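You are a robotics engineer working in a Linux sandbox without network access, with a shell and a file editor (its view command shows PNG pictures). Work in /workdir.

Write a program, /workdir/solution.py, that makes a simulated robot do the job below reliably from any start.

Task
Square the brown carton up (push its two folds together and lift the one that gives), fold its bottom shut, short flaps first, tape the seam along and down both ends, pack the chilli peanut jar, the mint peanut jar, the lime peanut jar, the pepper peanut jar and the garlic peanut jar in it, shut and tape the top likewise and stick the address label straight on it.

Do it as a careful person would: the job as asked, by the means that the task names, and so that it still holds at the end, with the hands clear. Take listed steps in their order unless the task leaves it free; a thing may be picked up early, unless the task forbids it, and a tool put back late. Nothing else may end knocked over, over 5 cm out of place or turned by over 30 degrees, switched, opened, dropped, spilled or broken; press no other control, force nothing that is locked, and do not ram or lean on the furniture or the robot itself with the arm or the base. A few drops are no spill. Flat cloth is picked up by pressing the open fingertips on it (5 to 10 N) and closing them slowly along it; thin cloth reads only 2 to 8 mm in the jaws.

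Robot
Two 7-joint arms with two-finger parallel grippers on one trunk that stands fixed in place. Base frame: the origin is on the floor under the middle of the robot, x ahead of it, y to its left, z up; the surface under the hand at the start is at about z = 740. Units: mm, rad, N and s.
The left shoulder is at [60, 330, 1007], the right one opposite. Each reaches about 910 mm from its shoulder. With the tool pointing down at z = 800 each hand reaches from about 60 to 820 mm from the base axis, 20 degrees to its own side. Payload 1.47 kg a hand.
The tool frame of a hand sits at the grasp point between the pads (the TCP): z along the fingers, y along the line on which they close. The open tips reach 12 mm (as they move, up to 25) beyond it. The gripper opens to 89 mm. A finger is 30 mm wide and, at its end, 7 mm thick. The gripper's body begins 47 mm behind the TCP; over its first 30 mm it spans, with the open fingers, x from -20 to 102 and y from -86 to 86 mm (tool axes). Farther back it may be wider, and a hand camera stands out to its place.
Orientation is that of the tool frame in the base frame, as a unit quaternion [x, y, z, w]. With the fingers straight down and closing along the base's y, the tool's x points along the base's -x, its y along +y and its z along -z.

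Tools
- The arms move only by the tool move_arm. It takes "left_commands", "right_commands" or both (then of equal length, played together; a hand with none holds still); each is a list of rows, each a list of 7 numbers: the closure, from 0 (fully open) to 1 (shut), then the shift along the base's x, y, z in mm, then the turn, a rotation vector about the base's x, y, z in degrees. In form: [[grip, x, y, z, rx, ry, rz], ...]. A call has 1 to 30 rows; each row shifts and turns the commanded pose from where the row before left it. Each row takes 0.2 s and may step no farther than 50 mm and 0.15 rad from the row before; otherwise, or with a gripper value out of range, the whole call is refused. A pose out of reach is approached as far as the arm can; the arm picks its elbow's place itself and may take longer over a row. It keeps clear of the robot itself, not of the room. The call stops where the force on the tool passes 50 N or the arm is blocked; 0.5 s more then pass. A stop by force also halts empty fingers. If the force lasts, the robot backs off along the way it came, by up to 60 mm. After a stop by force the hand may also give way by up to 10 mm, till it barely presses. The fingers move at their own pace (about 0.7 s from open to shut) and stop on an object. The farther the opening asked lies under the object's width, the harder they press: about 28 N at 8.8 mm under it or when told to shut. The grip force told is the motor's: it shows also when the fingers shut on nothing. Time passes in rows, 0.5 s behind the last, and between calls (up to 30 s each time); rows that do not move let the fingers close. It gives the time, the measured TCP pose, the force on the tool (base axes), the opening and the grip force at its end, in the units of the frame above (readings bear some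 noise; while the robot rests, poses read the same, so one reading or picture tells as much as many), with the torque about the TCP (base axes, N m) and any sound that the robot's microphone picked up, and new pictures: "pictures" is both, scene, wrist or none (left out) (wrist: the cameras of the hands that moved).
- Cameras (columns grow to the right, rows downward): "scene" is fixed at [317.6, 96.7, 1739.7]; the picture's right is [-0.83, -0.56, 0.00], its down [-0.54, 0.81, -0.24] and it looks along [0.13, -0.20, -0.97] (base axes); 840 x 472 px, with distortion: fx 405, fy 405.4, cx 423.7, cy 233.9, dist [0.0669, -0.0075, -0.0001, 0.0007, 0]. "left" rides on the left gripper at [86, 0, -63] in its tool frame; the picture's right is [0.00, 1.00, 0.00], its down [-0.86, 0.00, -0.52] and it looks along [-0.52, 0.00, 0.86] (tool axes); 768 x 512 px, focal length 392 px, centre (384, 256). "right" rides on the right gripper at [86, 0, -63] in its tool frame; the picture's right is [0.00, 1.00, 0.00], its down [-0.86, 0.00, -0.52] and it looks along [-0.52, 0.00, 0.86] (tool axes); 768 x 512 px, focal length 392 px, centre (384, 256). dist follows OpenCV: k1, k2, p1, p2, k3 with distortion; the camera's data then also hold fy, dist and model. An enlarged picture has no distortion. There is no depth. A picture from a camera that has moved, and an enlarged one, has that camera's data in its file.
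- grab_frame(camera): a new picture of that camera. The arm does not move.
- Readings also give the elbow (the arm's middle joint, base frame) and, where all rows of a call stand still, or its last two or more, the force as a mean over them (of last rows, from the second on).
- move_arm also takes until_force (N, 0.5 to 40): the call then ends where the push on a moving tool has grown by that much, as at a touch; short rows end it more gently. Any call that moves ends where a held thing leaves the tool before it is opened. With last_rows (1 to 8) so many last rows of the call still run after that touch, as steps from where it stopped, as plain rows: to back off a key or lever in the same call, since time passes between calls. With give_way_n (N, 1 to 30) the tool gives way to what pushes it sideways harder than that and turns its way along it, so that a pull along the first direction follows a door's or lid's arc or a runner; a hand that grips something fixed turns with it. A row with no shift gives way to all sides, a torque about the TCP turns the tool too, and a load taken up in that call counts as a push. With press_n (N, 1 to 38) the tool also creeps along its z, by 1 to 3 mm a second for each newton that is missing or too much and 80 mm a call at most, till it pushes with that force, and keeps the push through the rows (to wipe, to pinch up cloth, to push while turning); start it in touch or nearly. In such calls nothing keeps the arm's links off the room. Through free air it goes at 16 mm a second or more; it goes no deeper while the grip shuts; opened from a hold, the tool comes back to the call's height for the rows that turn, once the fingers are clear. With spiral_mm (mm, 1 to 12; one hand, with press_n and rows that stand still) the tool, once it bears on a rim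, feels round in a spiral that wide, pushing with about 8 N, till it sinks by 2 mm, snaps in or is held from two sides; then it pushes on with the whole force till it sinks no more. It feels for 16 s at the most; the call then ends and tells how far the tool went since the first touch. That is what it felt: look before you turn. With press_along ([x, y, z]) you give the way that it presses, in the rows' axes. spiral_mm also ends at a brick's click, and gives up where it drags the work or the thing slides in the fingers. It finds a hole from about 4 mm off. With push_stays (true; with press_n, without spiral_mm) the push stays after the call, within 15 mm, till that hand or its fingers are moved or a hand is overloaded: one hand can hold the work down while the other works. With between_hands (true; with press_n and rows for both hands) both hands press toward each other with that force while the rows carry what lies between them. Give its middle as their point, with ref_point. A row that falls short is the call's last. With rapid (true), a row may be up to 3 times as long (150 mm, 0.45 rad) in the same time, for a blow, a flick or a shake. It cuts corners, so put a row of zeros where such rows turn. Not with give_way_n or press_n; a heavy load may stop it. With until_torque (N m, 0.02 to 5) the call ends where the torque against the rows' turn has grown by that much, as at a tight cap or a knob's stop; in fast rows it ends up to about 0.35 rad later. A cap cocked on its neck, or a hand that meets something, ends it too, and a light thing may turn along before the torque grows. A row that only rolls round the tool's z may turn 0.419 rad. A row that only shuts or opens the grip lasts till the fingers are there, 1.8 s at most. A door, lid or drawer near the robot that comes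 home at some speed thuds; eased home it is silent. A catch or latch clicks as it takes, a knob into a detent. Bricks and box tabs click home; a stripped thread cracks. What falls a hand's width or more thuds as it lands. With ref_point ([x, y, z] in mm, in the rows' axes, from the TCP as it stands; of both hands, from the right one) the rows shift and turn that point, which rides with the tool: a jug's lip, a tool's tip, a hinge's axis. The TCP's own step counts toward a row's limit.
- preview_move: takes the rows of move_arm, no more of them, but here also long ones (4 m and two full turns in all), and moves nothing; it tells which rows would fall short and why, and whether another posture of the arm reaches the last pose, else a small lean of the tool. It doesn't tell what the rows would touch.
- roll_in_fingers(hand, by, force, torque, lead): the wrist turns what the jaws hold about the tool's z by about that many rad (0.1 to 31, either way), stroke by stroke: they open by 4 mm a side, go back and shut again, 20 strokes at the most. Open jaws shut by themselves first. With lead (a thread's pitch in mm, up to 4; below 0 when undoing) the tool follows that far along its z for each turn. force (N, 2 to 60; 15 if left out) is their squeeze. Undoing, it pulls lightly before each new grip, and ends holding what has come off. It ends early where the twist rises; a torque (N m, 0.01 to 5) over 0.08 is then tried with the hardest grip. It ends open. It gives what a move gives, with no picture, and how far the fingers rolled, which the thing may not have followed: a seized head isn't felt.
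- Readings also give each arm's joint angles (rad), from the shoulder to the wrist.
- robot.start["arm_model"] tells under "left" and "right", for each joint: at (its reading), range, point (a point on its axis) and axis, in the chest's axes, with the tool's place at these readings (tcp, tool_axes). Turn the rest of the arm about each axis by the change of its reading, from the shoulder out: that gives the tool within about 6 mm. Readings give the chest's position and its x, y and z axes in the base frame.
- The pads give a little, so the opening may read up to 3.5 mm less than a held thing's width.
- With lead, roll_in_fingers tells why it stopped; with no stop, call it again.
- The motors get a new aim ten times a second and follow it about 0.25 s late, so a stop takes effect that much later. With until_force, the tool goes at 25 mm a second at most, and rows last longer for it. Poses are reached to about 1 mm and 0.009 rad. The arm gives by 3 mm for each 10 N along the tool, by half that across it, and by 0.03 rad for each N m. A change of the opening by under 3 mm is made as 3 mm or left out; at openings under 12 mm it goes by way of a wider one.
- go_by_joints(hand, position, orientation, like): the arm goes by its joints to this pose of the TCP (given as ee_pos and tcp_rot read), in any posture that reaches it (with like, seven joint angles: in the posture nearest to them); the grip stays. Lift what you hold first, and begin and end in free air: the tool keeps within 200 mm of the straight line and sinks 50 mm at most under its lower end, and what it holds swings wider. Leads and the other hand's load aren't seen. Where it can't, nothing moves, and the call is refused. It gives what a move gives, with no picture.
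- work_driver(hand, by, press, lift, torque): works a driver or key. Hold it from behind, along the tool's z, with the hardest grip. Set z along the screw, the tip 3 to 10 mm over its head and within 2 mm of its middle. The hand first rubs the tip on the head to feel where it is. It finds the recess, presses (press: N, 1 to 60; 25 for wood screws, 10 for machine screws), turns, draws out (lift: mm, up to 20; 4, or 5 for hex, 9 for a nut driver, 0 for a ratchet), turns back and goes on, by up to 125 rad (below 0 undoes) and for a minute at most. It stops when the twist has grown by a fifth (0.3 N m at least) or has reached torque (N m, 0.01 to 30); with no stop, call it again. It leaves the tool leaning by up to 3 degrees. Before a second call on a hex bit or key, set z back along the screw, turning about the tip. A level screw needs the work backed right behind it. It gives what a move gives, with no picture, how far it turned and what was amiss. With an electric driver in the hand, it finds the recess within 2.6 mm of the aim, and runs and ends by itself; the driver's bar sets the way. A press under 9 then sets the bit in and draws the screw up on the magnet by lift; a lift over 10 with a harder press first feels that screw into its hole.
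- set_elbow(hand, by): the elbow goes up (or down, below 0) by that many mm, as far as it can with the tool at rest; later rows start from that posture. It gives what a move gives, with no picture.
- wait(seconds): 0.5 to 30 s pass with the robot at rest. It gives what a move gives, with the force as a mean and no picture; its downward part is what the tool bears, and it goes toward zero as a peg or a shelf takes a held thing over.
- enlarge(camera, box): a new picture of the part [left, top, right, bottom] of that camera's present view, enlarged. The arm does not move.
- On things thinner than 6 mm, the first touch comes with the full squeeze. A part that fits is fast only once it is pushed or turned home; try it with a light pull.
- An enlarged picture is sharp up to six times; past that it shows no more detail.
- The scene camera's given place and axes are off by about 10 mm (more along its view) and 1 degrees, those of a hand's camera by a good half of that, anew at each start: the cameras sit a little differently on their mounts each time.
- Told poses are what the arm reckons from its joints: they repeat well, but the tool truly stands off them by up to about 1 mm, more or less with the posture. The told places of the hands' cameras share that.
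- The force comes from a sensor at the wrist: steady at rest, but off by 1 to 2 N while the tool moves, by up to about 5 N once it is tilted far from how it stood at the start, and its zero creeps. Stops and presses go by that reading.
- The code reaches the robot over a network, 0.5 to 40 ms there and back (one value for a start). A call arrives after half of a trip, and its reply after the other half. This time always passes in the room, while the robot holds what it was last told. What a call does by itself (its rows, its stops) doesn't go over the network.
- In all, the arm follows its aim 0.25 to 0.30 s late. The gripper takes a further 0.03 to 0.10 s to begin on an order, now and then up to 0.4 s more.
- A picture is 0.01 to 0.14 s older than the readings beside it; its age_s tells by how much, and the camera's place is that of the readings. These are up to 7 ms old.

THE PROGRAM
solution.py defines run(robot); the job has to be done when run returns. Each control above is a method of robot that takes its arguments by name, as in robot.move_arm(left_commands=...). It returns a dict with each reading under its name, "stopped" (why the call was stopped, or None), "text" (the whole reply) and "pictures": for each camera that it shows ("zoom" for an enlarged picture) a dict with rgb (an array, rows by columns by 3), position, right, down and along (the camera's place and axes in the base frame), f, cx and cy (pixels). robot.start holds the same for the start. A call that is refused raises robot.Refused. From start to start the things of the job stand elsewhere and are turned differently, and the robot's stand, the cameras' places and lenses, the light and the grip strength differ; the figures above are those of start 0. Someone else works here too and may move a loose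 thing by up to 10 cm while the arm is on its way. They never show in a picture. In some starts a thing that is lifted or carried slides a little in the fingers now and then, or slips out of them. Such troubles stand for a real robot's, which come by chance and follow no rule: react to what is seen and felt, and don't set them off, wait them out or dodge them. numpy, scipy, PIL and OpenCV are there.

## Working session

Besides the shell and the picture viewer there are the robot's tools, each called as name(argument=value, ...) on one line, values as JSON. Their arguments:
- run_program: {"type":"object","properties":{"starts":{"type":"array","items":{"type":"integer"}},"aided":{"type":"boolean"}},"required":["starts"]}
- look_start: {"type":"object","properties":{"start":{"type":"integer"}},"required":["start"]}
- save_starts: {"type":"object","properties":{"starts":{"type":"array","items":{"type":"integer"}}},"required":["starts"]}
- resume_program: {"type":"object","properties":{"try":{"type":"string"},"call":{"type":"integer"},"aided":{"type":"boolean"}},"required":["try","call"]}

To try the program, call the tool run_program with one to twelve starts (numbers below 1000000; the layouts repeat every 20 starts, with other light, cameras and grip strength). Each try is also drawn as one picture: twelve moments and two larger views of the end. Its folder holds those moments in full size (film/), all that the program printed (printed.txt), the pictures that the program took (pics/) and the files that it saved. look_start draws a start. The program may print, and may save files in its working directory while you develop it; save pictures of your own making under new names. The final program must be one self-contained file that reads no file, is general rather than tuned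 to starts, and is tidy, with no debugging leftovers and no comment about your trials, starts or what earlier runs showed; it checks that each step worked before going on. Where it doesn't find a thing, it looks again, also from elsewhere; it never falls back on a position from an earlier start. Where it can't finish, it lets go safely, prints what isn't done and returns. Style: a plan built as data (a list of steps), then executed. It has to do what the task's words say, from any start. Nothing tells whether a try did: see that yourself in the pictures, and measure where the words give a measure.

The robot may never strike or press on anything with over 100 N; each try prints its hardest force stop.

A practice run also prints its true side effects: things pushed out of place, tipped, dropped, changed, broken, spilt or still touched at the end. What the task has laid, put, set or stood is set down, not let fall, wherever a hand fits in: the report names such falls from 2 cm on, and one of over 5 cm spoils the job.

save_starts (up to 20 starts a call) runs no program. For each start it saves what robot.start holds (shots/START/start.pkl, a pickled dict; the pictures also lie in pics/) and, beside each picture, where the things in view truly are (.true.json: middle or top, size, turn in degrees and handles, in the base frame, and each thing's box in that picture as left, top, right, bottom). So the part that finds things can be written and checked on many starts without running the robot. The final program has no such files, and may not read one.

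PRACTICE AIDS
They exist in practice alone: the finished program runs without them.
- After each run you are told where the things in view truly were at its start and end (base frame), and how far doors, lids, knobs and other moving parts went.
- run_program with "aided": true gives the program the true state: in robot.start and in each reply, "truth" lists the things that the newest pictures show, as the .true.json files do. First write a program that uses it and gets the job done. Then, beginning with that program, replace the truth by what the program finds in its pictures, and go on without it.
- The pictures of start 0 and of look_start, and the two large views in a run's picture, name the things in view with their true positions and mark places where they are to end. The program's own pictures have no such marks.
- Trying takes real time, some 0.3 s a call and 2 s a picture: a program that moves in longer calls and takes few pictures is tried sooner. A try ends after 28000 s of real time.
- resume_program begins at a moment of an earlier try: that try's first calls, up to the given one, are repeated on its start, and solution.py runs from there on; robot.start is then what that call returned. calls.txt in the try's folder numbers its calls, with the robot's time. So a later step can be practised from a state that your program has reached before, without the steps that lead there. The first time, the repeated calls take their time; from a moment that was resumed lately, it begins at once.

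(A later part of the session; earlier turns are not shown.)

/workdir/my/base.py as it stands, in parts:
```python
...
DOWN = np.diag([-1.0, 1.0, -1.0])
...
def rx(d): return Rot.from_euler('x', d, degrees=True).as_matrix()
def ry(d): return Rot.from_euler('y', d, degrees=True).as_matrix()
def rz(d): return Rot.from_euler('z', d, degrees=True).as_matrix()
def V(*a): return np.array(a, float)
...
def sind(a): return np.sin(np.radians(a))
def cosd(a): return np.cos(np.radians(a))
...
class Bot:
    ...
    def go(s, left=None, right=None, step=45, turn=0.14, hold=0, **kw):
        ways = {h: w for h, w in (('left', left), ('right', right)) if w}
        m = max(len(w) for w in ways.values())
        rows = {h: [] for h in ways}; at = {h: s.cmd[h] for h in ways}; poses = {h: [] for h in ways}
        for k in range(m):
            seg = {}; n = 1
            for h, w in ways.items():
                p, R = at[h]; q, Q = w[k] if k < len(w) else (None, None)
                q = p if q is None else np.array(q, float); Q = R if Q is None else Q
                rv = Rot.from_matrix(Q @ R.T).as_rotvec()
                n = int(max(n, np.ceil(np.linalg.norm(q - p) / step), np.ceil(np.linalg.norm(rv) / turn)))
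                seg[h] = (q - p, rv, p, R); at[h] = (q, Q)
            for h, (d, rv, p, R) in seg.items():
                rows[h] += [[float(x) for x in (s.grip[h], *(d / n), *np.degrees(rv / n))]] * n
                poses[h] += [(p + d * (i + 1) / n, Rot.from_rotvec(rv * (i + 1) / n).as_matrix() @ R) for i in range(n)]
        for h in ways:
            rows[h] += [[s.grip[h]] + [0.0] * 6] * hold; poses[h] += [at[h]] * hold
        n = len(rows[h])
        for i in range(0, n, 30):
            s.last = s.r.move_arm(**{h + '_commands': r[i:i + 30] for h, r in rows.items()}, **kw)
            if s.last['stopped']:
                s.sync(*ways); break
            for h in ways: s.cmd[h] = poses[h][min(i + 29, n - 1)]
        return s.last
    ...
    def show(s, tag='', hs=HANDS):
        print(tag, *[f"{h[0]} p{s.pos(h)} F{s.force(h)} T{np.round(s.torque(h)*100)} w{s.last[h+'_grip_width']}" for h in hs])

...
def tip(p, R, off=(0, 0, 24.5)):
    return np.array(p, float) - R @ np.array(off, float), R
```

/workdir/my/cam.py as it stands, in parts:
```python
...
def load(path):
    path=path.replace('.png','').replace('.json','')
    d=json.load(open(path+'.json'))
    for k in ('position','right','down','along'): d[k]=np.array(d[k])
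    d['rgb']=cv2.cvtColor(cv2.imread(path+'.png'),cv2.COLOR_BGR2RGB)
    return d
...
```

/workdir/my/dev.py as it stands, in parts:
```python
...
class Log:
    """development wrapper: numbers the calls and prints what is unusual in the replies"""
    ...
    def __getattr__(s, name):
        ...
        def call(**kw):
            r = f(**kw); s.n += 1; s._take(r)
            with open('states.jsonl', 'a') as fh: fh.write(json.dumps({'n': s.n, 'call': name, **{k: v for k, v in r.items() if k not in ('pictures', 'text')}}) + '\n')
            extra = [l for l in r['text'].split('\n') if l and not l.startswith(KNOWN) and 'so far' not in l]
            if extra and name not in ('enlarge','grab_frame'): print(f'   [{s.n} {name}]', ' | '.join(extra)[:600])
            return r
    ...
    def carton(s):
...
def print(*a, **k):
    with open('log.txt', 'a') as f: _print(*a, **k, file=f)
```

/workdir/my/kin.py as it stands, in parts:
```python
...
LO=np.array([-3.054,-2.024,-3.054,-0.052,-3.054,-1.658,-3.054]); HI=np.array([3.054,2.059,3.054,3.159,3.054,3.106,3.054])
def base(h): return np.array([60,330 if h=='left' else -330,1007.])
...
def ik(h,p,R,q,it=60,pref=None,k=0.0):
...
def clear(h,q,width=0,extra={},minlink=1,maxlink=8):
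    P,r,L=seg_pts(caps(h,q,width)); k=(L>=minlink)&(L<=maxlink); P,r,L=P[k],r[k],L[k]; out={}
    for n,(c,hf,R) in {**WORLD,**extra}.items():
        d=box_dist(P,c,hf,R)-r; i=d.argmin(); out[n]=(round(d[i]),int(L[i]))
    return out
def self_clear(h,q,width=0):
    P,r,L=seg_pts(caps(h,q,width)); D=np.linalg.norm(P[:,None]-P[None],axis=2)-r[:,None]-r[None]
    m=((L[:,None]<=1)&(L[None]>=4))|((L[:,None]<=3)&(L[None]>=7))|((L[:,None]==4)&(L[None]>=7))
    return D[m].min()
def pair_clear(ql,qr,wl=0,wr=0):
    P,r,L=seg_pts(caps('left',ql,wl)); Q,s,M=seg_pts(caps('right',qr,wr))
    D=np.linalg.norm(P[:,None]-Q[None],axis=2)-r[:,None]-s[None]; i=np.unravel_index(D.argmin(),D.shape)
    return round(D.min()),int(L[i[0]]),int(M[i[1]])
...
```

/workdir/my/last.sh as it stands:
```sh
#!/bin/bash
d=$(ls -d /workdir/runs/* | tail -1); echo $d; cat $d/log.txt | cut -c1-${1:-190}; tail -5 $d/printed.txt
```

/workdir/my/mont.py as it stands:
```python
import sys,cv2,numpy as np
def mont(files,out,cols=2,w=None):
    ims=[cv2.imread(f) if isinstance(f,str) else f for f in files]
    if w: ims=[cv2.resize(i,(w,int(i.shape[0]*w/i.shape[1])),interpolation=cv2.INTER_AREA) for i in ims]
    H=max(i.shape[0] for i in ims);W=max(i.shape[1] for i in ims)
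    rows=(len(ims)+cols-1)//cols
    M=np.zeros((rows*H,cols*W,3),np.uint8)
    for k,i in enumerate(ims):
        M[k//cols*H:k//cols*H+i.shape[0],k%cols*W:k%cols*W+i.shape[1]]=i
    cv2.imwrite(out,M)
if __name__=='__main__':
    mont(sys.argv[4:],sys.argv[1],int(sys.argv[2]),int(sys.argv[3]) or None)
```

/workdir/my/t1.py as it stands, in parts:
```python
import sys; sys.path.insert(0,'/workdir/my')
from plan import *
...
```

resume_program(try="024_start15", call=54, aided=true)

```text
start 15: the program ran to its end; ended at 107 s after 18 calls; force stops 0; side effects: none; picture: runs/025_start15/film.png
truly, at the start (base frame, mm): brown carton middle [475.0, -125.0, 742.0], turned -90.0 degrees; chilli peanut jar middle [373.0, 166.0, 788.0], turned -99.0 degrees; brown carton inside top [430.0, -125.0, 838.0], turned -90.0 degrees; mint peanut jar middle [419.0, 74.0, 788.0], turned -90.0 degrees; lime peanut jar middle [465.0, 166.0, 788.0], turned -81.0 degrees; pepper peanut jar middle [511.0, 74.0, 788.0], turned -99.0 degrees; garlic peanut jar middle [557.0, 166.0, 788.0], turned -90.0 degrees; address label middle [669.0, 85.0, 815.0], turned -90.0 degrees; brown carton left bottom flap middle [380.0, -105.0, 749.0], turned to 0.0 degrees (shut 90.0, open 0.0); brown carton front bottom flap middle [376.0, -125.0, 742.0], turned to 0.0 degrees (shut 90.0, open 0.0); brown carton left wall middle [475.0, -105.0, 749.0], turned to 2.0 degrees (shut 90.0, open 0.0); jar board middle [465.0, 120.0, 745.0], turned -90.0 degrees; brown carton back bottom flap middle [376.0, -315.0, 752.0], turned to 0.0 degrees (shut 90.0, open 0.0); brown carton back wall middle [475.0, -315.0, 752.0], turned to 178.0 degrees (shut 90.0, open 0.0);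 brown carton left top flap middle [570.0, -105.0, 749.0], turned to 0.0 degrees (shut 90.0, open 0.0); brown carton front top flap middle [574.0, -125.0, 742.0], turned to 0.0 degrees (shut 90.0, open 0.0)
truly, at the end (base frame, mm): brown carton middle [491.0, -54.0, 886.0], turned -177.0 degrees; chilli peanut jar middle [373.0, 166.0, 788.0], turned -99.0 degrees; brown carton inside top [497.0, -150.0, 931.0], turned -177.0 degrees; mint peanut jar middle [419.0, 74.0, 788.0], turned -90.0 degrees; lime peanut jar middle [465.0, 166.0, 788.0], turned -81.0 degrees; pepper peanut jar middle [511.0, 74.0, 788.0], turned -99.0 degrees; garlic peanut jar middle [557.0, 166.0, 788.0], turned -90.0 degrees; address label middle [669.0, 85.0, 815.0], turned -90.0 degrees; brown carton front bottom flap middle [491.0, -54.0, 985.0], turned to -0.0 degrees (shut 90.0, open 0.0); brown carton back bottom flap middle [488.0, -247.0, 985.0], turned to 0.1 degrees (shut 90.0, open 0.0); brown carton left bottom flap middle [606.0, -144.0, 981.0], turned to 0.2 degrees (shut 90.0, open 0.0); brown carton right bottom flap middle [373.0, -157.0, 981.0], turned to 0.1 degrees (shut 90.0, open 0.0); brown carton back wall middle [488.0, -247.0, 886.0], turned to 94.2 degrees (shut 90.0, open 0.0); brown carton left wall middle [606.0, -144.0, 886.0], turned to 85.8 degrees (shut 90.0, open 0.0); brown carton right wall middle [373.0, -157.0, 886.0], turned to 85.8 degrees (shut 90.0, open 0.0); brown carton back top flap middle [488.0, -247.0, 788.0], turned to 0.1 degrees (shut 90.0, open 0.0)
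truly, parts that move: brown carton left bottom flap turns from 90 (shut) to 0 (open) degrees: 0 at the start, 0 to 0.2 on the way, 0.2 at the end; brown carton front bottom flap turns from 90 (shut) to 0 (open) degrees: 0 at the start, 0 to 0 on the way, -0 at the end; brown carton left wall turns from 90 (shut) to 0 (open) degrees: 2 at the start, 2 to 128.3 on the way, 85.8 at the end; brown carton back bottom flap turns from 90 (shut) to 0 (open) degrees: 0 at the start, 0 to 0.1 on the way, 0.1 at the end; brown carton back wall turns from 90 (shut) to 0 (open) degrees: 178 at the start, 51.7 to 178 on the way, 94.2 at the end; brown carton left top flap turns from 90 (shut) to 0 (open) degrees: 0 at the start, 0 to 0.1 on the way, 0.1 at the end; brown carton front top flap turns from 90 (shut) to 0 (open) degrees: 0 at the start, 0 to 0 on the way, 0 at the end; brown carton back top flap turns from 90 (shut) to 0 (open) degrees: 0.1 at the start, 0.1 to 0.1 on the way, 0.1 at the end
```

```bash
cd /workdir; my/last.sh 220; ls runs/025_start15/pics
```

```text
/workdir/runs/025_start15
   [1 move_arm] right hand out of reach, approached as far as the arm can: row 20 (row 20: the arm is stretched; short by 16.0 mm and 0.0 rad)
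start l p[ 398.4    6.9 1044.1] F[0.1 0.1 0. ] T[-1.  2.  0.] w0.0 r p[ 603.9 -299.1 1041. ] F[ 0.2  0.6 -0.1] T[-9.  2.  3.] w0.0
   carton [491.0, -54.0, 886.0] yaw -177.0 tilt 90 inside [497.0, -150.0, 931.0] yaw -177.0  Bb=0 Fb=-0 Lb=0 Rb=0 Ft=0 Bw=94 Lw=86 Rw=86
0 l p[ 411.2    7.2 1044.5] F[-0.2 -0.4 -0.3] T[ 5. -4.  1.] w0.0 r p[ 592.7 -299.5 1041.5] F[ 0.2  0.5 -0.1] T[-8.  2.  2.] w0.0
15 l p[ 429.4    7.4 1046.2] F[-0.3 -0.1 -0.1] T[ 1. -5.  1.] w0.0 r p[ 575.  -299.  1042.8] F[0.3 0.3 0.1] T[-5.  4.  2.] w0.0
30 l p[ 447.     7.1 1042.1] F[ 0.  -0.1  0.1] T[2. 0. 1.] w0.0 r p[ 555.9 -299.3 1039.1] F[0.5 0.6 0.1] T[-9.  6.  3.] w0.0
45 l p[ 464.6    7.  1032.9] F[-0.3 -0.3  0.1] T[ 4. -5.  2.] w0.0 r p[ 538.9 -299.5 1029.9] F[0.3 0.4 0.2] T[-6.  4.  2.] w0.0
   carton [491.0, -54.0, 886.0] yaw -177.0 tilt 90 inside [497.0, -150.0, 931.0] yaw -177.0  Bb=0 Fb=-0 Lb=0 Rb=0 Bt=0 Bw=94 Lw=86 Rw=86
60 l p[ 478.2    6.9 1018.2] F[-0.4 -0.3  0. ] T[ 3. -6.  2.] w0.0 r p[ 525.7 -299.2 1015. ] F[0.1 0.5 0. ] T[-8.  2.  3.] w0.0
75 l p[ 486.     7.5 1001.7] F[-0.2  0.   0.2] T[ 0. -3.  2.] w0.0 r p[ 517.6 -299.5  999.3] F[0.2 0.7 0.1] T[-11.   4.   4.] w0.0
90 l p[489.1   7.6 990.1] F[-0.4 -0.1  0.1] T[ 1. -5.  1.] w0.0 r p[ 514.4 -299.4  987.6] F[0.1 0.6 0.1] T[-8.  1.  3.] w0.0
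   carton [491.0, -54.0, 886.0] yaw -177.0 tilt 90 inside [497.0, -150.0, 931.0] yaw -177.0  Bb=0 Fb=-0 Lb=0 Rb=0 Bt=0 Ft=0 Bw=94 Lw=86
105 l p[489.8   6.7 977.4] F[ 0.1 -0.5 -0.2] T[7. 0. 2.] w0.0 r p[ 512.9 -299.5  974.6] F[0.2 0.5 0.2] T[-8.  2.  3.] w0.0
120 l p[487.9   7.  963.4] F[-0.2 -0.2  0.4] T[ 3. -3.  2.] w0.0 r p[ 515.8 -299.2  960.6] F[0.2 0.6 0.1] T[-9.  2.  4.] w0.0
   carton [491.0, -54.0, 886.0] yaw -177.0 tilt 90 inside [497.0, -150.0, 931.0] yaw -177.0  Bb=0 Fb=-0 Lb=0 Rb=0 Bt=0 Ft=0 Bw=94 Lw=86
   carton [491.0, -54.0, 886.0] yaw -177.0 tilt 90 inside [497.0, -150.0, 931.0] yaw -177.0  Bb=0 Fb=-0 Lb=0 Rb=0 Bt=0 Bw=94 Lw=86 Rw=86
   carton [491.0, -54.0, 886.0] yaw -177.0 tilt 90 inside [497.0, -150.0, 931.0] yaw -177.0  Bb=0 Fb=-0 Lb=0 Rb=0 Bt=0 Bw=94 Lw=86 Rw=86
073_scene.json
073_scene.png
079_scene.json
079_scene.png
083_scene.json
083_scene.png
086_scene.json
086_scene.png
088_scene.json
088_scene.png
089_left.json
089_left.png
089_right.json
089_right.png
089_scene.json
089_scene.png
```

View /workdir/runs/025_start15/film.png

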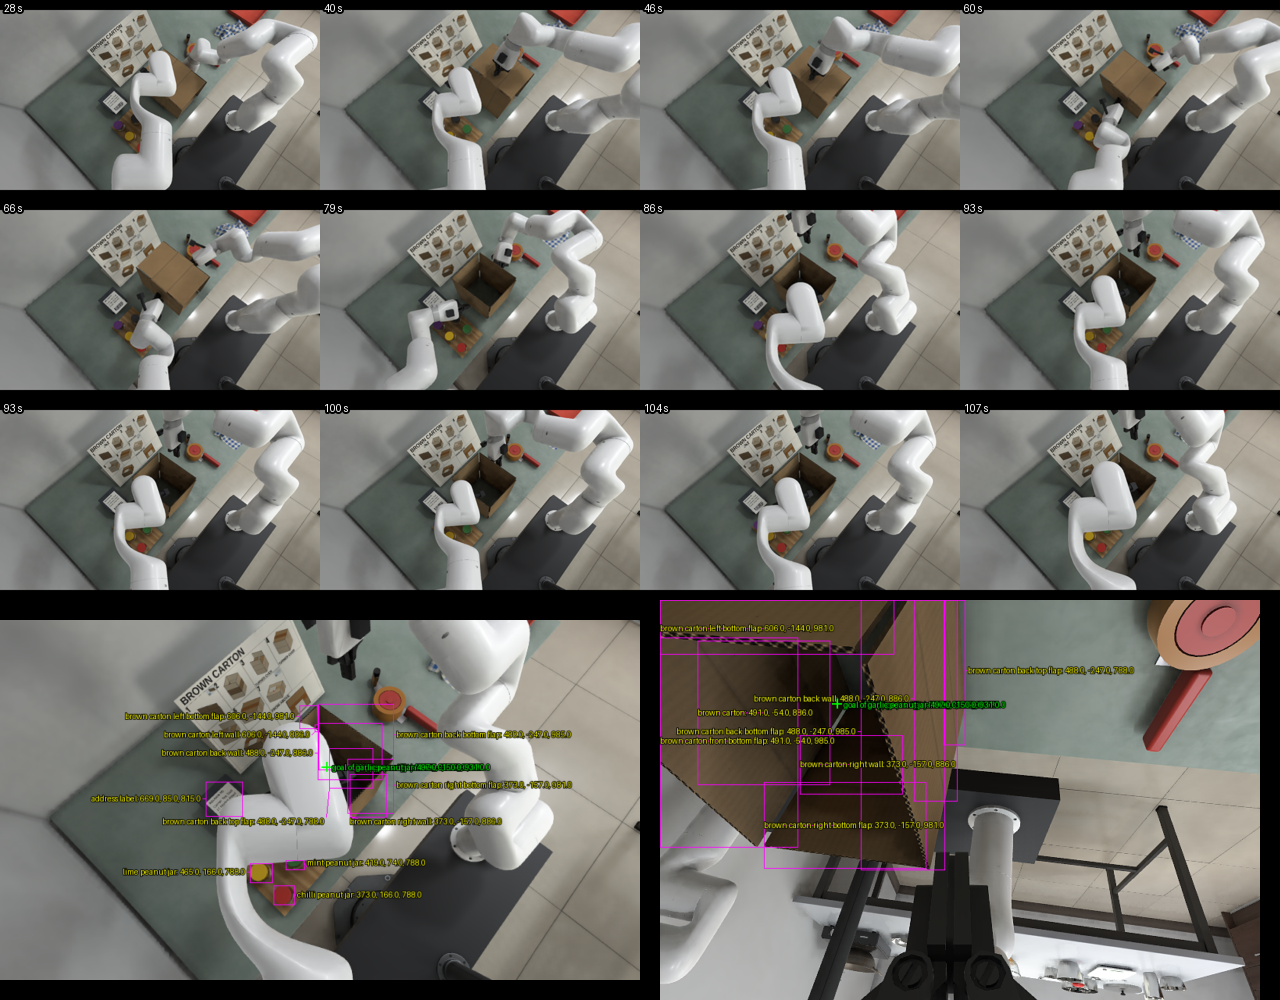

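```bash
cd /workdir; tail -25 runs/025_start15/calls.txt; echo; tail -8 runs/024_start15/calls.txt; head -c 1500 runs/025_start15/states.jsonl; echo; tail -3 runs/024_start15/states.jsonl | cut -c1-400; ls runs/025_start15
```

```text
48 72.7 s grab_frame
49 74.3 s move_arm
50 76.5 s move_arm
51 76.5 s grab_frame
52 78.9 s move_arm
53 78.9 s grab_frame
54 81.3 s move_arm
55 86.0 s move_arm
56 87.1 s move_arm
57 87.1 s grab_frame
58 88.5 s move_arm
59 90.1 s move_arm
60 91.6 s move_arm
61 93.2 s move_arm
62 93.2 s grab_frame
63 94.8 s move_arm
64 96.2 s move_arm
65 97.4 s move_arm
66 97.4 s grab_frame
67 98.6 s move_arm
68 99.8 s move_arm
69 99.8 s grab_frame
70 104.2 s move_arm
71 104.2 s grab_frame
72 106.7 s move_arm

48 72.7 s grab_frame
49 74.3 s move_arm
50 76.5 s move_arm
51 76.5 s grab_frame
52 78.9 s move_arm
53 78.9 s grab_frame
54 81.3 s move_arm
55 81.3 s grab_frame
{"n": 1, "call": "move_arm", "stopped": null, "time": 86.0, "left_ee_pos": [398.8, 6.7, 1084.2], "left_tcp_rot": [-0.557, 0.829, -0.019, 0.05], "left_contact_force": [0.2, 0.1, -0.2], "left_wrist_torque": [-0.01, 0.02, 0.01], "left_grip_width": 0.0, "left_finger_force": 22.5, "left_joint angles": [0.422, -0.091, 0.365, 1.815, -0.059, 1.356, -1.161], "left_elbow": [73.2, 304.2, 1302.8], "right_ee_pos": [604.3, -299.7, 1081.2], "right_tcp_rot": [0.983, 0.011, -0.172, -0.068], "right_contact_force": [0.2, 0.3, 0.1], "right_wrist_torque": [-0.05, 0.02, 0.01], "right_grip_width": 0.0, "right_finger_force": 22.2, "right_joint angles": [-0.035, 0.778, 0.066, 0.55, 0.108, 2.157, 0.042], "right_elbow": [303.0, -335.0, 1179.1], "right hand out of reach, approached as far as the arm can": "row 20 (row 20: the arm is stretched; short by 16.0 mm and 0.0 rad)", "left joints allow a turn about the tool's z of":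 [1.92, -4.189], "right joints allow a turn about the tool's z of": [3.142, -3.142], "chest position": [0.1, -0.0, 1007.1], "chest axes": [[1.0, 0.0, 0.0], [0.0, 1.0, 0.0], [0.0, 0.0, 1.0]], "truth": [{"name": "brown carton", "centre": [491.0, -54.0, 886.0], "size": [230.0, 101.0, 4.0], "yaw": -177.0, "tilt": 90, "foot_top_z": [836.0, 937.0]}, {"name": "chilli peanut jar", "centre": [373.0, 166.0, 788.0], "size": [52.0, 52.0, 76.0], "yaw": -99.0, "tilt": 0, "foot_top_z": [750.0, 826.0]}, {"name": "mint peanut jar", "centre": [419.0, 74.0, 788.0], "size": [52.0, 52.0, 76.0], "yaw": -90
{"n": 37, "call": "grab_frame", "stopped": null, "taken": "", "truth": [{"name": "brown carton", "centre": [491.0, -54.0, 886.0], "size": [230.0, 101.0, 4.0], "yaw": -177.0, "tilt": 90, "foot_top_z": [836.0, 937.0]}, {"name": "chilli peanut jar", "centre": [373.0, 166.0, 788.0], "size": [52.0, 52.0, 76.0], "yaw": -99.0, "tilt": 0, "foot_top_z": [750.0, 826.0]}, {"name": "brown carton inside", "top
{"n": 38, "call": "move_arm", "stopped": null, "time": 81.3, "left_ee_pos": [496.2, 74.5, 1054.3], "left_tcp_rot": [0.804, 0.196, -0.375, 0.418], "left_contact_force": [-1.1, -0.5, 2.1], "left_mean force": [-1.26, -0.53, 2.47], "left_wrist_torque": [0.28, -0.2, 0.12], "left_grip_width": 0.0, "left_finger_force": 22.5, "left_joint angles": [0.051, 0.319, 0.031, 1.716, 1.037, 1.735, 0.384], "left_el
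{"n": 39, "call": "grab_frame", "stopped": null, "taken": "", "truth": [{"name": "brown carton", "centre": [491.0, -54.0, 886.0], "size": [230.0, 101.0, 4.0], "yaw": -177.0, "tilt": 90, "foot_top_z": [836.0, 937.0]}, {"name": "chilli peanut jar", "centre": [373.0, 166.0, 788.0], "size": [52.0, 52.0, 76.0], "yaw": -99.0, "tilt": 0, "foot_top_z": [750.0, 826.0]}, {"name": "brown carton inside", "top
calls.txt
film
film.png
log.txt
pics
printed.txt
solution.py
states.jsonl
```

```bash
cd /workdir; cat my/kin.py; cat my/cam.py
```

```text
import numpy as np, cv2
from scipy.spatial.transform import Rotation as Rot
PT=np.array([[0,0,0],[0,0,0],[0,0,293],[52.5,0,293],[-25,0,635.5],[-25,0,635.5],[-101,0,732.5]],float)
TCP=np.array([-101,0,882.3]); R0=np.diag([-1.,-1,1])
LO=np.array([-3.054,-2.024,-3.054,-0.052,-3.054,-1.658,-3.054]); HI=np.array([3.054,2.059,3.054,3.159,3.054,3.106,3.054])
def base(h): return np.array([60,330 if h=='left' else -330,1007.])
def axes(h):
    s=-1 if h=='left' else 1
    return np.array([[0,0,s],[0,1,0],[0,0,s],[0,1,0],[0,0,s],[0,1,0],[0,0,s]],float)
def rotm(a,t):
    K=np.array([[0,-a[2],a[1]],[a[2],0,-a[0]],[-a[1],a[0],0]]); return np.eye(3)+np.sin(t)*K+(1-np.cos(t))*K@K
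def fk(h,q):
    R=np.eye(3);t=base(h);A=axes(h);F=[];P=[];W=[]
    for i in range(7):
        P.append(R@PT[i]+t);W.append(R@A[i])
        Ri=rotm(A[i],q[i]); t=t+R@(PT[i]-Ri@PT[i]);R=R@Ri;F.append((R,t))
    p=R@TCP+t;P=np.array(P);W=np.array(W)
    J=np.vstack([np.cross(W,p-P).T,W.T])
    return p,R@R0,J,F
def ik(h,p,R,q,it=60,pref=None,k=0.0):
    q=np.array(q,float)
    for _ in range(it):
        a,B,J,_F=fk(h,q); e=np.r_[(p-a)/300,Rot.from_matrix(R@B.T).as_rotvec()]; J=J.copy(); J[:3]/=300
        n=np.linalg.norm(e)
        if n<2e-4 and k==0: break
        if n>0.3: e*=0.3/n
        w=np.ones(7)
        for rep in range(3):
            Jw=J*w; Ji=Jw.T@np.linalg.inv(Jw@Jw.T+1e-4*np.eye(6)); dq=w*(Ji@e)
            if k: dq+=w*((np.eye(7)-Ji@Jw)@(k*((pref if pref is not None else (LO+HI)/2)-q)))
            bad=((q+dq<LO)|(q+dq>HI))&(w>0)
            if not bad.any(): break
            w[bad]=0
        q=np.clip(q+dq,LO,HI)
    a,B,_J,_F=fk(h,q)
    return q,np.linalg.norm(p-a)+300*np.linalg.norm(Rot.from_matrix(R@B.T).as_rotvec())
# link, from, to, radius (zero pose coordinates)
CAPS=[(0,(0,0,-267),(0,0,0),50),(1,(0,0,0),(0,-90,0),50),(1,(0,-90,0),(0,-75,70),48),(1,(0,-75,70),(0,0,130),46),(1,(0,0,130),(0,0,200),46),
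      (2,(0,0,200),(52.5,0,293),47),(3,(52.5,0,293),(52.5,80,293),46),(3,(52.5,80,293),(-25,40,370),45),(3,(-25,40,370),(-25,0,400),43),(3,(-25,0,400),(-25,0,480),42),
      (4,(-25,0,480),(-25,70,550),32),(4,(-25,70,550),(-25,82,635.5),34),(5,(-25,70,635.5),(-25,-10,635.5),39),(5,(-25,-5,635.5),(-101,0,630),39),(5,(-101,0,630),(-101,0,725),38)]
HAND=[((0,-17,-130),(0,17,-130),33),((0,-25,-70),(0,25,-70),27),((0,-22,-100),(0,22,-100),30),((95,0,-78),(95,0,-78),22),((90,0,-80),(35,0,-125),8),((-42,0,-95),(-42,0,-110),17)]
def caps(h,q,width=0):
    mirror=h=='right'
    p,R,J,F=fk(h,q);out=[]
    m=np.array([1,-1 if mirror else 1,1])
    for l,a,b,r in CAPS:
        Q,t=F[l]; out.append((Q@(m*a)+t,Q@(m*b)+t,r,l))
    for a,b,r in HAND: out.append((R@np.array(a,float)+p,R@np.array(b,float)+p,r,7))
    e=12+12.5*np.sqrt(max(0,1-(width/89)**2))
    for s in (1,-1):
        for x in (-9,9): out.append((R@np.array([x,s*(width/2+5),e-6])+p,R@np.array([x,s*(width/2+7),e-50])+p,6,8))
        out.append((R@np.array([0,s*(width/2+9),e-50])+p,R@np.array([0,s*(44+width*0.38),-40-width*0.35])+p,9,8))
    return out

def seg_pts(cs,step=15):
    P=[];Rr=[];L=[]
    for a,b,r,l in cs:
        n=int(np.linalg.norm(b-a)/step)+2
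        for t in np.linspace(0,1,n): P.append(a+(b-a)*t);Rr.append(r);L.append(l)
    return np.array(P),np.array(Rr),np.array(L)
def box_dist(P,c,half,R=np.eye(3)):
    q=np.abs((P-np.array(c,float))@R)-np.array(half,float)
_l=Rot.from_euler('y',20,degrees=True).as_matrix()
WORLD={'table':((650,-400,640),(355,950,100),np.eye(3)),'jars':((460,120,783),(135,80,43),np.eye(3)),'feeder':((705,95,777),(65,85,38),np.eye(3)),
       'leaflet':((797,-220,872),(4,210,141),_l),'trunk':((40,0,640),(140,470,100),np.eye(3)),'wall':((500,680,1000),(1000,100,1000),np.eye(3))}
def clear(h,q,width=0,extra={},minlink=1,maxlink=8):
    P,r,L=seg_pts(caps(h,q,width)); k=(L>=minlink)&(L<=maxlink); P,r,L=P[k],r[k],L[k]; out={}
    for n,(c,hf,R) in {**WORLD,**extra}.items():
        d=box_dist(P,c,hf,R)-r; i=d.argmin(); out[n]=(round(d[i]),int(L[i]))
    return out
def self_clear(h,q,width=0):
    P,r,L=seg_pts(caps(h,q,width)); D=np.linalg.norm(P[:,None]-P[None],axis=2)-r[:,None]-r[None]
    m=((L[:,None]<=1)&(L[None]>=4))|((L[:,None]<=3)&(L[None]>=7))|((L[:,None]==4)&(L[None]>=7))
    return D[m].min()
def pair_clear(ql,qr,wl=0,wr=0):
    P,r,L=seg_pts(caps('left',ql,wl)); Q,s,M=seg_pts(caps('right',qr,wr))
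    D=np.linalg.norm(P[:,None]-Q[None],axis=2)-r[:,None]-s[None]; i=np.unravel_index(D.argmin(),D.shape)
    return round(D.min()),int(L[i[0]]),int(M[i[1]])
def view(items,boxes,s=0.45):
    """three orthographic views; items: list of capsule lists"""
    ims=[]
    for eu,ev,ou,ov,W,H in (((0,-1,0),(-1,0,0),600,950,1400,1100),((0,-1,0),(0,0,-1),600,1600,1400,900),((1,0,0),(0,0,-1),150,1600,1150,900)):
        eu=np.array(eu);ev=np.array(ev);im=np.full((int(1100*s),int(W*s),3),255,np.uint8); dep=np.cross(eu,ev)
        f=lambda P:(int((P@eu+ou)*s),int((P@ev+ov)*s))
        for c,hf,R in boxes:
            C=[np.array(c)+R@(np.array(hf)*[i,j,k]) for i in(1,-1) for j in(1,-1) for k in(1,-1)]
            for i in range(8):
                for j in (1,2,4):
                    if i^j>i: cv2.line(im,f(C[i]),f(C[i^j]),(0,90,160),1)
        for k,cs in enumerate(items):
            for a,b,r,l in sorted(cs,key=lambda c:-(c[0]+c[1])@dep):
                col=[(230,170,170),(170,170,230),(120,200,120)][k%3]
                cv2.line(im,f(a),f(b),(60,60,60),int(2*r*s)+2); cv2.line(im,f(a),f(b),col,max(1,int(2*r*s)))
        ims.append(im)
    return np.hstack(ims)
import json,cv2,numpy as np
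def load(path):
    path=path.replace('.png','').replace('.json','')
    d=json.load(open(path+'.json'))
    for k in ('position','right','down','along'): d[k]=np.array(d[k])
    d['rgb']=cv2.cvtColor(cv2.imread(path+'.png'),cv2.COLOR_BGR2RGB)
    return d
def ray(c,u,v):
    x=(u-c['cx'])/c['f']; y=(v-c['cy'])/c.get('fy',c['f'])
    if 'dist' in c:
        p=cv2.undistortPoints(np.array([[[x,y]]],float),np.eye(3),np.array(c['dist']))[0,0]; x,y=p
    return c['along']+x*c['right']+y*c['down']
def hit(c,u,v,val,ax=2):
    d=ray(c,u,v); return c['position']+d*(val-c['position'][ax])/d[ax]
def proj(c,P):
    q=np.atleast_2d(P)-c['position']; z=q@c['along']; x=q@c['right']/z; y=q@c['down']/z
    if 'dist' in c:
        k=c['dist']; r2=x*x+y*y; g=1+k[0]*r2+k[1]*r2*r2
        x,y=x*g+2*k[2]*x*y+k[3]*(r2+2*x*x),y*g+k[2]*(r2+2*y*y)+2*k[3]*x*y
    return np.stack([c['cx']+c['f']*x,c['cy']+c.get('fy',c['f'])*y],-1)
def ortho(c,o,eu,ev,W,H,s,grid=10):
    """plane o + u eu + v ev, u in 0..W, v in 0..H mm; s px per mm"""
    u,v=np.meshgrid(np.arange(int(W*s))/s,np.arange(int(H*s))/s)
    P=np.array(o)+u.reshape(-1,1)*np.array(eu)+v.reshape(-1,1)*np.array(ev)
    p=proj(c,P).reshape(u.shape+(2,)).astype(np.float32)-0.5
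    im=cv2.remap(c['rgb'][:,:,::-1].copy(),p[...,0],p[...,1],cv2.INTER_CUBIC)
    if grid:
        ov=im.copy()
        iu=np.argmax(np.abs(eu)); iv=np.argmax(np.abs(ev))
        for k in range(0,int(W),grid):
            cv2.line(ov,(int(k*s),0),(int(k*s),im.shape[0]),(255,255,0),1)
            if k%(2*grid)==0: cv2.putText(im,str(int(o[iu]+k*eu[iu])),(int(k*s)+2,12),0,0.4,(0,0,255),1);cv2.putText(ov,str(int(o[iu]+k*eu[iu])),(int(k*s)+2,12),0,0.4,(0,0,255),1)
        for k in range(0,int(H),grid):
            cv2.line(ov,(0,int(k*s)),(im.shape[1],int(k*s)),(255,255,0),1)
            if k%(2*grid)==0: cv2.putText(im,str(int(o[iv]+k*ev[iv])),(2,int(k*s)-2),0,0.4,(0,0,255),1);cv2.putText(ov,str(int(o[iv]+k*ev[iv])),(2,int(k*s)-2),0,0.4,(0,0,255),1)
        im=cv2.addWeighted(im,0.75,ov,0.25,0)
    return im
```

```bash
cd /workdir; cat > my/fake.py <<'EOF'
"""dry run: python3 my/fake.py TRY CALL  (kinematics only)"""
import sys,json,pickle,os; sys.path.insert(0,'/workdir/my')
from kin import *
H=('left','right')
def state(tr,call):
    if call==0:
        s=pickle.load(open(f'/workdir/shots/{tr}/start.pkl','rb')); return s
    d=f'/workdir/runs/{tr}'; S=[json.loads(l) for l in open(d+'/states.jsonl')]
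    n=len([l for l in open(d+'/calls.txt') if l.strip() and l.split()[0].isdigit()])
    return S[call-(n-len(S))-1]
class Refused(Exception): pass
class Fake:
    Refused=Refused
    def __init__(s,st,verbose=True):
        s.start=dict(st,text=''); s.q={h:np.array(st[h+'_joint angles']) for h in H}
        s.p={h:(np.array(st[h+'_ee_pos']),Rot.from_quat(st[h+'_tcp_rot']).as_matrix()) for h in H}; s.w={h:st[h+'_grip_width'] for h in H}; s.n=0; s.t=0; s.extra={}; s.trace=[]
    def reply(s,text=''):
        r={'stopped':None,'text':text,'truth':[],'pictures':{},'time':s.t}
        for h in H:
            r[h+'_ee_pos']=list(s.p[h][0]); r[h+'_tcp_rot']=list(Rot.from_matrix(s.p[h][1]).as_quat()); r[h+'_contact_force']=[0,0,0]; r[h+'_wrist_torque']=[0,0,0]; r[h+'_grip_width']=s.w[h]; r[h+'_finger_force']=0; r[h+'_joint angles']=list(s.q[h])
        return r
    def move_arm(s,left_commands=None,right_commands=None,**kw):
        s.n+=1; C={h:c for h,c in zip(H,(left_commands,right_commands)) if c}; W={}
        def note(k,v,info=''):
            if k not in W or v<W[k][0]: W[k]=(round(float(v),2),info)
        for i in range(len(list(C.values())[0])):
            s.t+=0.2
            for h,c in C.items():
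                row=c[i]; p,R=s.p[h]; p=p+np.array(row[1:4]); R=Rot.from_rotvec(np.radians(row[4:7])).as_matrix()@R; s.p[h]=(p,R); s.w[h]=89*(1-row[0])
                q,e=ik(h,p,R,s.q[h],it=2,k=0.05); q,e=ik(h,p,R,q); 
                if e>1: note(h+' UNREACHABLE',-e,f'row {i} {np.round(p)} q{np.round(q,2)}')
                if np.abs(q-s.q[h]).max()>0.6: note(h+' jump',-np.abs(q-s.q[h]).max(),f'row {i}')
                s.q[h]=q
                if q[3]<0.75: note(h+' stretched',q[3],f'row {i} {np.round(p)}')
                m=np.minimum(q-LO,HI-q)
                if m.min()<0.1: note(h+' limit',m.min(),f'j{m.argmin()+1} row {i}')
                for k,(d,l) in clear(h,q,s.w[h],extra=s.extra).items():
                    if d<(12 if l<8 else 1) and not (k=='table' and l==8): note(f'{h} {k}',d,f'link {l} row {i}')
                d=self_clear(h,q,s.w[h])
                if d<15: note(h+' self',d,f'row {i}')
            d=pair_clear(s.q['left'],s.q['right'],s.w['left'],s.w['right'])
            if d[0]<25: note('pair',d[0],f'links {d[1:]} row {i}')
        s.t+=0.5; s.trace.append({h:s.q[h].copy() for h in H})
        if W: sys.stdout.write(f'call {s.n}: '+'; '.join(f'{k} {v[0]} {v[1]}' for k,v in W.items())+'\n')
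        return s.reply()
    def __getattr__(s,name):
        def f(**kw): s.n+=1; return s.reply()
        return f
if __name__=='__main__':
    os.makedirs('/tmp/dry',exist_ok=True); src=open('/workdir/solution.py').read(); os.chdir('/tmp/dry'); g={'DRY':True}; exec(src,g)
    f=Fake(state(sys.argv[1],int(sys.argv[2]))); g['run'](f); print('dry ok',f.n,'calls',round(f.t),'s',{h:np.round(f.q[h],2) for h in H})
EOF
python3 - <<'EOF'
import re
s=open('/workdir/my/base.py').read()
s=s.replace("""            if s.last['stopped']:
""","""            if s.last['stopped'] or 'out of reach' in s.last['text']:
""")
open('/workdir/my/base.py','w').write(s)
EOF
cat > my/mk.sh <<'EOF'
#!/bin/bash
# usage: my/mk.sh TRY CALL < run.py
cd /workdir; cat my/base.py my/dev.py - > solution.py; python3 my/fake.py $1 $2
EOF
chmod +x my/mk.sh
my/mk.sh 024_start15 54 <<'EOF'
def run(robot):
    robot=Log(robot)
    b = Bot(robot)
    b.grip={'left':1,'right':1}
    def look(c='scene'): robot.grab_frame(camera=c); robot.carton()
    Z=V(0,0,1)
    def flap(h,d,R,be,r,gap=0):
        n=-d*cosd(be)+Z*sind(be); e=d*sind(be)+Z*cosd(be)
        return tip(h+r*e+n*(2+gap+15*abs(R[:,0]@n)+6.5*abs(R[:,1]@n)),R)
    hn,hf=V(373,-157,933.5),V(606,-144,933.5); d=V(1,0,0)
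    RL=rx(-15)@ry(-15)@DOWN; RR=rx(20)@ry(0)@rz(-180)@DOWN
    L=lambda be,gap=0,up=0: (flap(hn,d,RL,be,62,gap)[0]+Z*up,RL)
    R=lambda be,gap=0,up=0: (flap(hf,-d,RR,be,62,gap)[0]+Z*up,RR)
    b.go(left=[(V(400,60,1080),rz(90)@DOWN),L(0,12,80),L(0,12)],right=[(V(640,-330,1020),RR),R(0,12,0),R(0,12)],hold=1); b.show('start'); look()
    for be in range(0,136,15):
        b.go(left=[L(be-7),L(be)],right=[R(be-7),R(be)],step=8,hold=1); b.show(be)
        if be in (45,90,135): look()
    b.go(left=[L(be) for be in range(120,20,-10)],right=[R(be) for be in range(120,20,-10)],step=8,hold=1); look()
    b.go(left=[L(30,0,60)],right=[R(30,0,60)],hold=5,pictures='both'); robot.carton()
EOF
```

```text
dry ok 19 calls 28 s {'left': array([ 0.4,  0.1,  0.6,  1.8, -0.2,  1. , -2. ]), 'right': array([0.1, 0.2, 0.1, 1.5, 0.3, 1.4, 0.1])}
```

resume_program(try="024_start15", call=54, aided=true)

```text
start 15: the program ran to its end; ended at 110 s after 19 calls; force stops 0; side effects: none; picture: runs/026_start15/film.png
truly, at the start (base frame, mm): brown carton middle [475.0, -125.0, 742.0], turned -90.0 degrees; chilli peanut jar middle [373.0, 166.0, 788.0], turned -99.0 degrees; brown carton inside top [430.0, -125.0, 838.0], turned -90.0 degrees; mint peanut jar middle [419.0, 74.0, 788.0], turned -90.0 degrees; lime peanut jar middle [465.0, 166.0, 788.0], turned -81.0 degrees; pepper peanut jar middle [511.0, 74.0, 788.0], turned -99.0 degrees; garlic peanut jar middle [557.0, 166.0, 788.0], turned -90.0 degrees; address label middle [669.0, 85.0, 815.0], turned -90.0 degrees; brown carton left bottom flap middle [380.0, -105.0, 749.0], turned to 0.0 degrees (shut 90.0, open 0.0); brown carton front bottom flap middle [376.0, -125.0, 742.0], turned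 to 0.0 degrees (shut 90.0, open 0.0); brown carton left wall middle [475.0, -105.0, 749.0], turned to 2.0 degrees (shut 90.0, open 0.0); jar board middle [465.0, 120.0, 745.0], turned -90.0 degrees; brown carton back bottom flap middle [376.0, -315.0, 752.0], turned to 0.0 degrees (shut 90.0, open 0.0); brown carton back wall middle [475.0, -315.0, 752.0], turned to 178.0 degrees (shut 90.0, open 0.0); brown carton left top flap middle [570.0, -105.0, 749.0], turned to 0.0 degrees (shut 90.0, open 0.0); brown carton front top flap middle [574.0, -125.0, 742.0], turned to 0.0 degrees (shut 90.0, open 0.0)
truly, at the end (base frame, mm): brown carton middle [487.0, -53.0, 886.0], turned -178.0 degrees; chilli peanut jar middle [373.0, 166.0, 788.0], turned -99.0 degrees; brown carton inside top [491.0, -150.0, 931.0], turned -178.0 degrees; mint peanut jar middle [419.0, 74.0, 788.0], turned -90.0 degrees; lime peanut jar middle [465.0, 166.0, 788.0], turned -81.0 degrees; pepper peanut jar middle [511.0, 74.0, 788.0], turned -99.0 degrees; garlic peanut jar middle [557.0, 166.0, 788.0], turned -90.0 degrees; address label middle [669.0, 85.0, 815.0], turned -90.0 degrees; brown carton right bottom flap middle [416.0, -154.0, 952.0], turned to 67.2 degrees (shut 90.0, open 0.0); brown carton left bottom flap middle [560.0, -146.0, 950.0], turned to 69.2 degrees (shut 90.0, open 0.0); brown carton back bottom flap middle [489.0, -248.0, 985.0], turned to -1.3 degrees (shut 90.0, open 0.0); brown carton front bottom flap middle [487.0, -52.0, 985.0], turned to -1.3 degrees (shut 90.0, open 0.0); brown carton right wall middle [371.0, -154.0, 886.0], turned to 88.0 degrees (shut 90.0, open 0.0); brown carton left wall middle [605.0, -145.0, 886.0], turned to 88.0 degrees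 (shut 90.0, open 0.0); brown carton back wall middle [489.0, -247.0, 886.0], turned to 92.0 degrees (shut 90.0, open 0.0); brown carton right top flap middle [372.0, -154.0, 792.0], turned to 0.3 degrees (shut 90.0, open 0.0)
truly, parts that move: brown carton left bottom flap turns from 90 (shut) to 0 (open) degrees: 0 at the start, 0 to 132 on the way, 69.2 at the end; brown carton front bottom flap turns from 90 (shut) to 0 (open) degrees: 0 at the start, -8.7 to 0 on the way, -1.3 at the end; brown carton left wall turns from 90 (shut) to 0 (open) degrees: 2 at the start, 2 to 88 on the way, 88 at the end; brown carton back bottom flap turns from 90 (shut) to 0 (open) degrees: 0 at the start, -9 to 0.1 on the way, -1.3 at the end; brown carton back wall turns from 90 (shut) to 0 (open) degrees: 178 at the start, 92 to 178 on the way, 92 at the end; brown carton left top flap turns from 90 (shut) to 0 (open) degrees: 0 at the start, 0 to 0.1 on the way, 0.1 at the end; brown carton front top flap turns from 90 (shut) to 0 (open) degrees: 0 at the start, 0 to 1.1 on the way, 0.8 at the end; brown carton right bottom flap turns from 90 (shut) to 0 (open) degrees: 0.1 at the start, 0.1 to 128.3 on the way, 67.2 at the end
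```

```bash
cd /workdir; my/last.sh 200
```

```text
/workdir/runs/026_start15
start l p[ 336.7 -151.  1018.3] F[-0.3 -0.4  0.7] T[ 8. -2.  4.] w0.0 r p[ 635.8 -152.4 1018.8] F[0.3 0.2 0.5] T[-6.  4.  1.] w0.0
   carton [491.0, -54.0, 886.0] yaw -177.0 tilt 90 inside [497.0, -150.0, 931.0] yaw -177.0  Bb=0 Fb=-0 Lb=0 Rb=0 Lt=0 Bw=94 Lw=86 Rw=86
0 l p[ 348.9 -150.8 1018.2] F[-0.6 -0.5  0.6] T[ 9. -6.  5.] w0.0 r p[ 623.6 -152.5 1019. ] F[0.3 0.3 0.3] T[-7.  4.  1.] w0.0
15 l p[ 363.6 -151.4 1019.2] F[-5.  -0.8  0.6] T[8. 4. 2.] w0.0 r p[ 608.5 -152.8 1021.5] F[4.8 0.4 0.5] T[-4. -7. -2.] w0.0
30 l p[ 382.  -152.1 1016.3] F[-6.1 -0.8  0.9] T[10.  5.  3.] w0.0 r p[ 591.3 -153.4 1019.8] F[6.2 0.4 0.4] T[ -4. -11.  -3.] w0.0
45 l p[ 398.4 -152.4 1009.2] F[-6.2 -0.6  2.1] T[7. 1. 3.] w0.0 r p[ 575.2 -153.5 1013.2] F[ 6.5 -0.1  1.7] T[ -5. -12.  -2.] w0.0
   carton [493.0, -55.0, 886.0] yaw -177.0 tilt 90 inside [497.0, -152.0, 931.0] yaw -177.0  Bb=-4 Fb=-3 Lb=38 Rb=43 Bt=0 Lt=0 Bw=97 Lw=83
60 l p[ 412.4 -152.3  996.4] F[-6.4 -0.2  4. ] T[10.  2.  4.] w0.0 r p[ 561.7 -153.7 1001.2] F[7.1 0.1 3.6] T[-6. -4.  0.] w0.0
75 l p[ 421.3 -152.2  982.1] F[-7.7  1.7  7.8] T[14. -5.  9.] w0.0 r p[ 552.4 -155.3  987.6] F[ 6.2 -1.7  7.4] T[-6. -2.  1.] w0.0
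90 l p[ 427.2 -151.2  973.7] F[-5.4  3.8 13.4] T[14. 11.  8.] w0.0 r p[ 549.2 -156.8  974. ] F[ 4.1 -4.1 16.2] T[-12.  17.  10.] w0.0
   carton [490.0, -56.0, 886.0] yaw -178.0 tilt 90 inside [494.0, -152.0, 931.0] yaw -178.0  Bb=-7 Fb=-9 Lb=78 Rb=76 Bt=1 Ft=-0 Bw=94
105 l p[ 429.7 -150.6  954. ] F[-1.8  0.7  5.3] T[12.  2.  4.] w0.0 r p[ 545.7 -154.   954.7] F[-0.9 -1.7  7.9] T[-12.  -4.   1.] w0.0
120 l p[ 427.3 -151.3  941.3] F[-0.8  0.1  5.4] T[11. -1.  6.] w0.0 r p[ 547.6 -152.6  939.2] F[ 0.7 -0.4  4.9] T[-11.  -2.   1.] w0.0
135 l p[ 422.9 -151.6  927.9] F[ 0.1 -0.7  5.1] T[ 6. -3.  5.] w0.0 r p[ 552.6 -152.3  925.8] F[-0.8 -0.3  4.7] T[-6.  1.  1.] w0.0
   carton [487.0, -53.0, 886.0] yaw -178.0 tilt 90 inside [491.0, -149.0, 931.0] yaw -178.0  Bb=-1 Fb=-1 Lb=132 Rb=128 Bt=-0 Bw=92 Lw=88 Rw=88
   carton [487.0, -53.0, 886.0] yaw -178.0 tilt 90 inside [491.0, -150.0, 931.0] yaw -178.0  Bb=-1 Fb=-1 Lb=69 Rb=67 Bt=0 Ft=1 Bw=92 Lw=88
   carton [487.0, -53.0, 886.0] yaw -178.0 tilt 90 inside [491.0, -150.0, 931.0] yaw -178.0  Bb=-1 Fb=-1 Lb=69 Rb=67 Rt=0 Bw=92 Lw=88 Rw=88
```

```bash
cd /workdir; ls my pics | head -40; ls -t /tmp/*.png | head -60 | tr '\n' ' '; for r in 014 015 016 017 018; do echo; ls runs/${r}_start15/pics | grep png | tr '\n' ' '; done
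```

```text
my:
a.png
b.png
base.py
cam.py
dev.py
fake.py
kin.py
last.sh
mk.sh
mont.py
plan.py
t1.py

pics:

000_left.png 000_right.png 000_scene.png 004_right.png 004_scene.png 007_right.png 007_scene.png 010_left.png 012_left.png 014_left.png 020_left.png 026_left.png 032_left.png 
013_left.png 015_left.png 021_left.png 027_left.png 033_left.png 
022_left.png 026_left.png 035_left.png 040_left.png 049_left.png 053_left.png 062_left.png 067_left.png 076_left.png 080_left.png 
022_left.png 026_left.png 035_left.png 040_left.png 048_left.png 053_left.png 062_left.png 066_left.png 
023_left.png 025_left.png 035_left.png 037_left.png 047_left.png 049_left.png 059_left.png 061_left.png ls: cannot access '/tmp/*.png': No such file or directory
```

```bash
cd /workdir; python3 my/mont.py my/a.png 2 700 runs/014_start15/pics/010_left.png runs/014_start15/pics/012_left.png runs/014_start15/pics/014_left.png runs/018_start15/pics/023_left.png; for r in 001 002 003 004; do ls runs/${r}_*/pics | grep png | tr '\n' ' '; echo; done
```

```text
000_left.png 000_right.png 000_scene.png 001_left.png 001_right.png 001_scene.png 002_zoom.png 003_left.png 003_right.png 003_scene.png 004_zoom.png 005_zoom.png 006_zoom.png 007_zoom.png 008_zoom.png 
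000_left.png 000_right.png 000_scene.png 001_left.png 001_right.png 002_zoom.png 003_right.png 004_zoom.png 005_right.png 007_zoom.png 008_right.png 009_zoom.png 014_right.png 015_zoom.png 016_scene.png 
000_left.png 000_right.png 000_scene.png 004_right.png 006_right.png 009_right.png ls: cannot access 'runs/001_*/pics': No such file or directory
```

View /workdir/my/a.png

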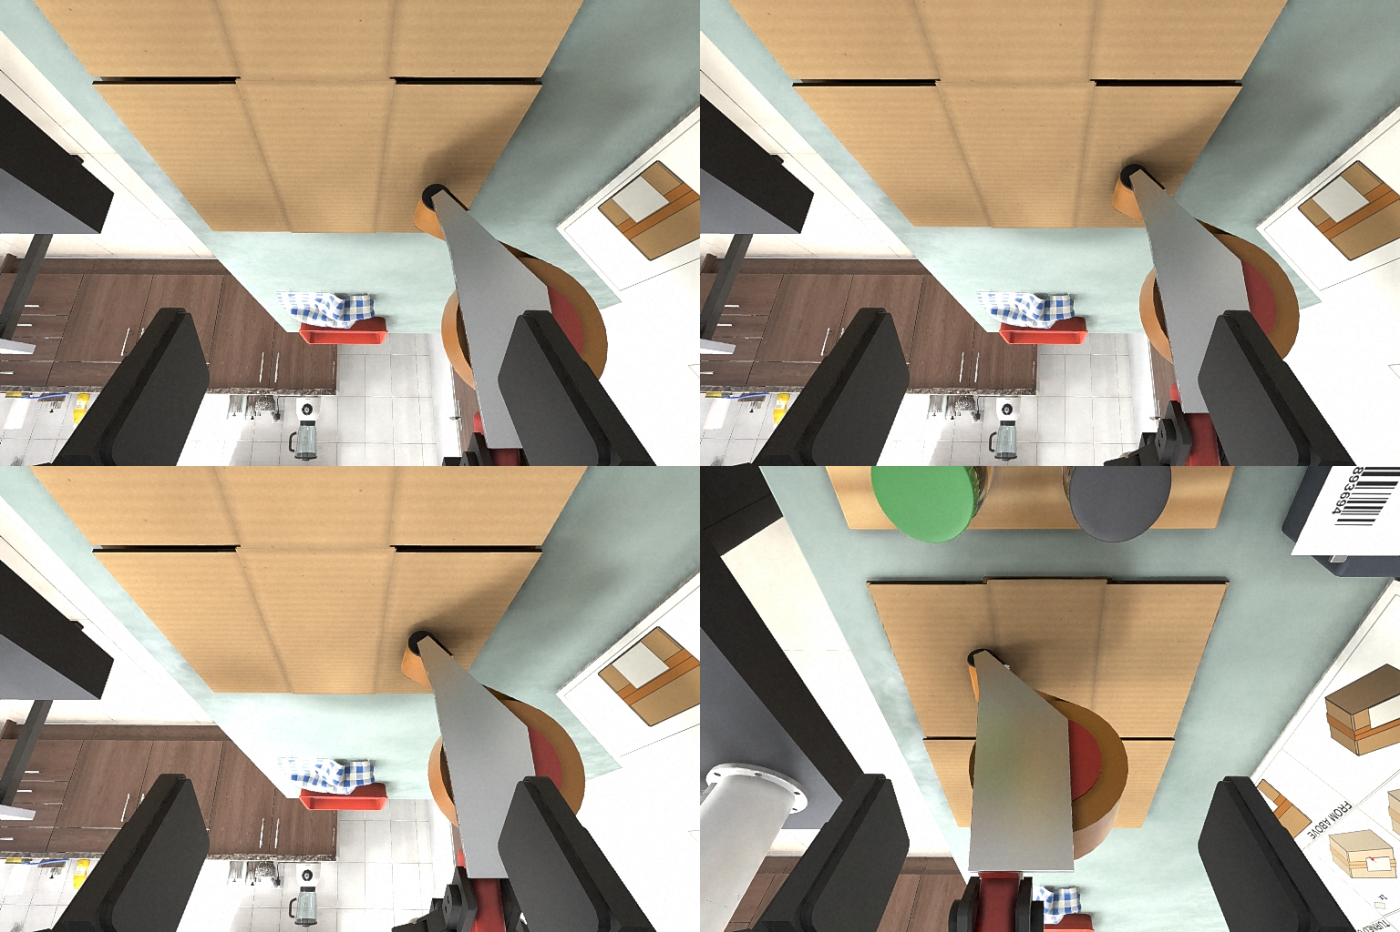

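```bash
cd /workdir; ls runs; python3 my/mont.py my/a.png 3 520 runs/003_*/pics/00{2,4,7,9}_zoom.png runs/003_*/pics/015_zoom.png runs/002_*/pics/00{2,5,6,7}_zoom.png
```

```text
002_start15
003_start15
004_start15
005_start15
006_start15
007_start15
008_start15
009_start15
010_start15
011_start15
012_start15
013_start15
014_start15
015_start15
016_start15
017_start15
018_start15
019_start15
020_start15
021_start15
022_start15
023_start15
024_start15
025_start15
026_start15
```

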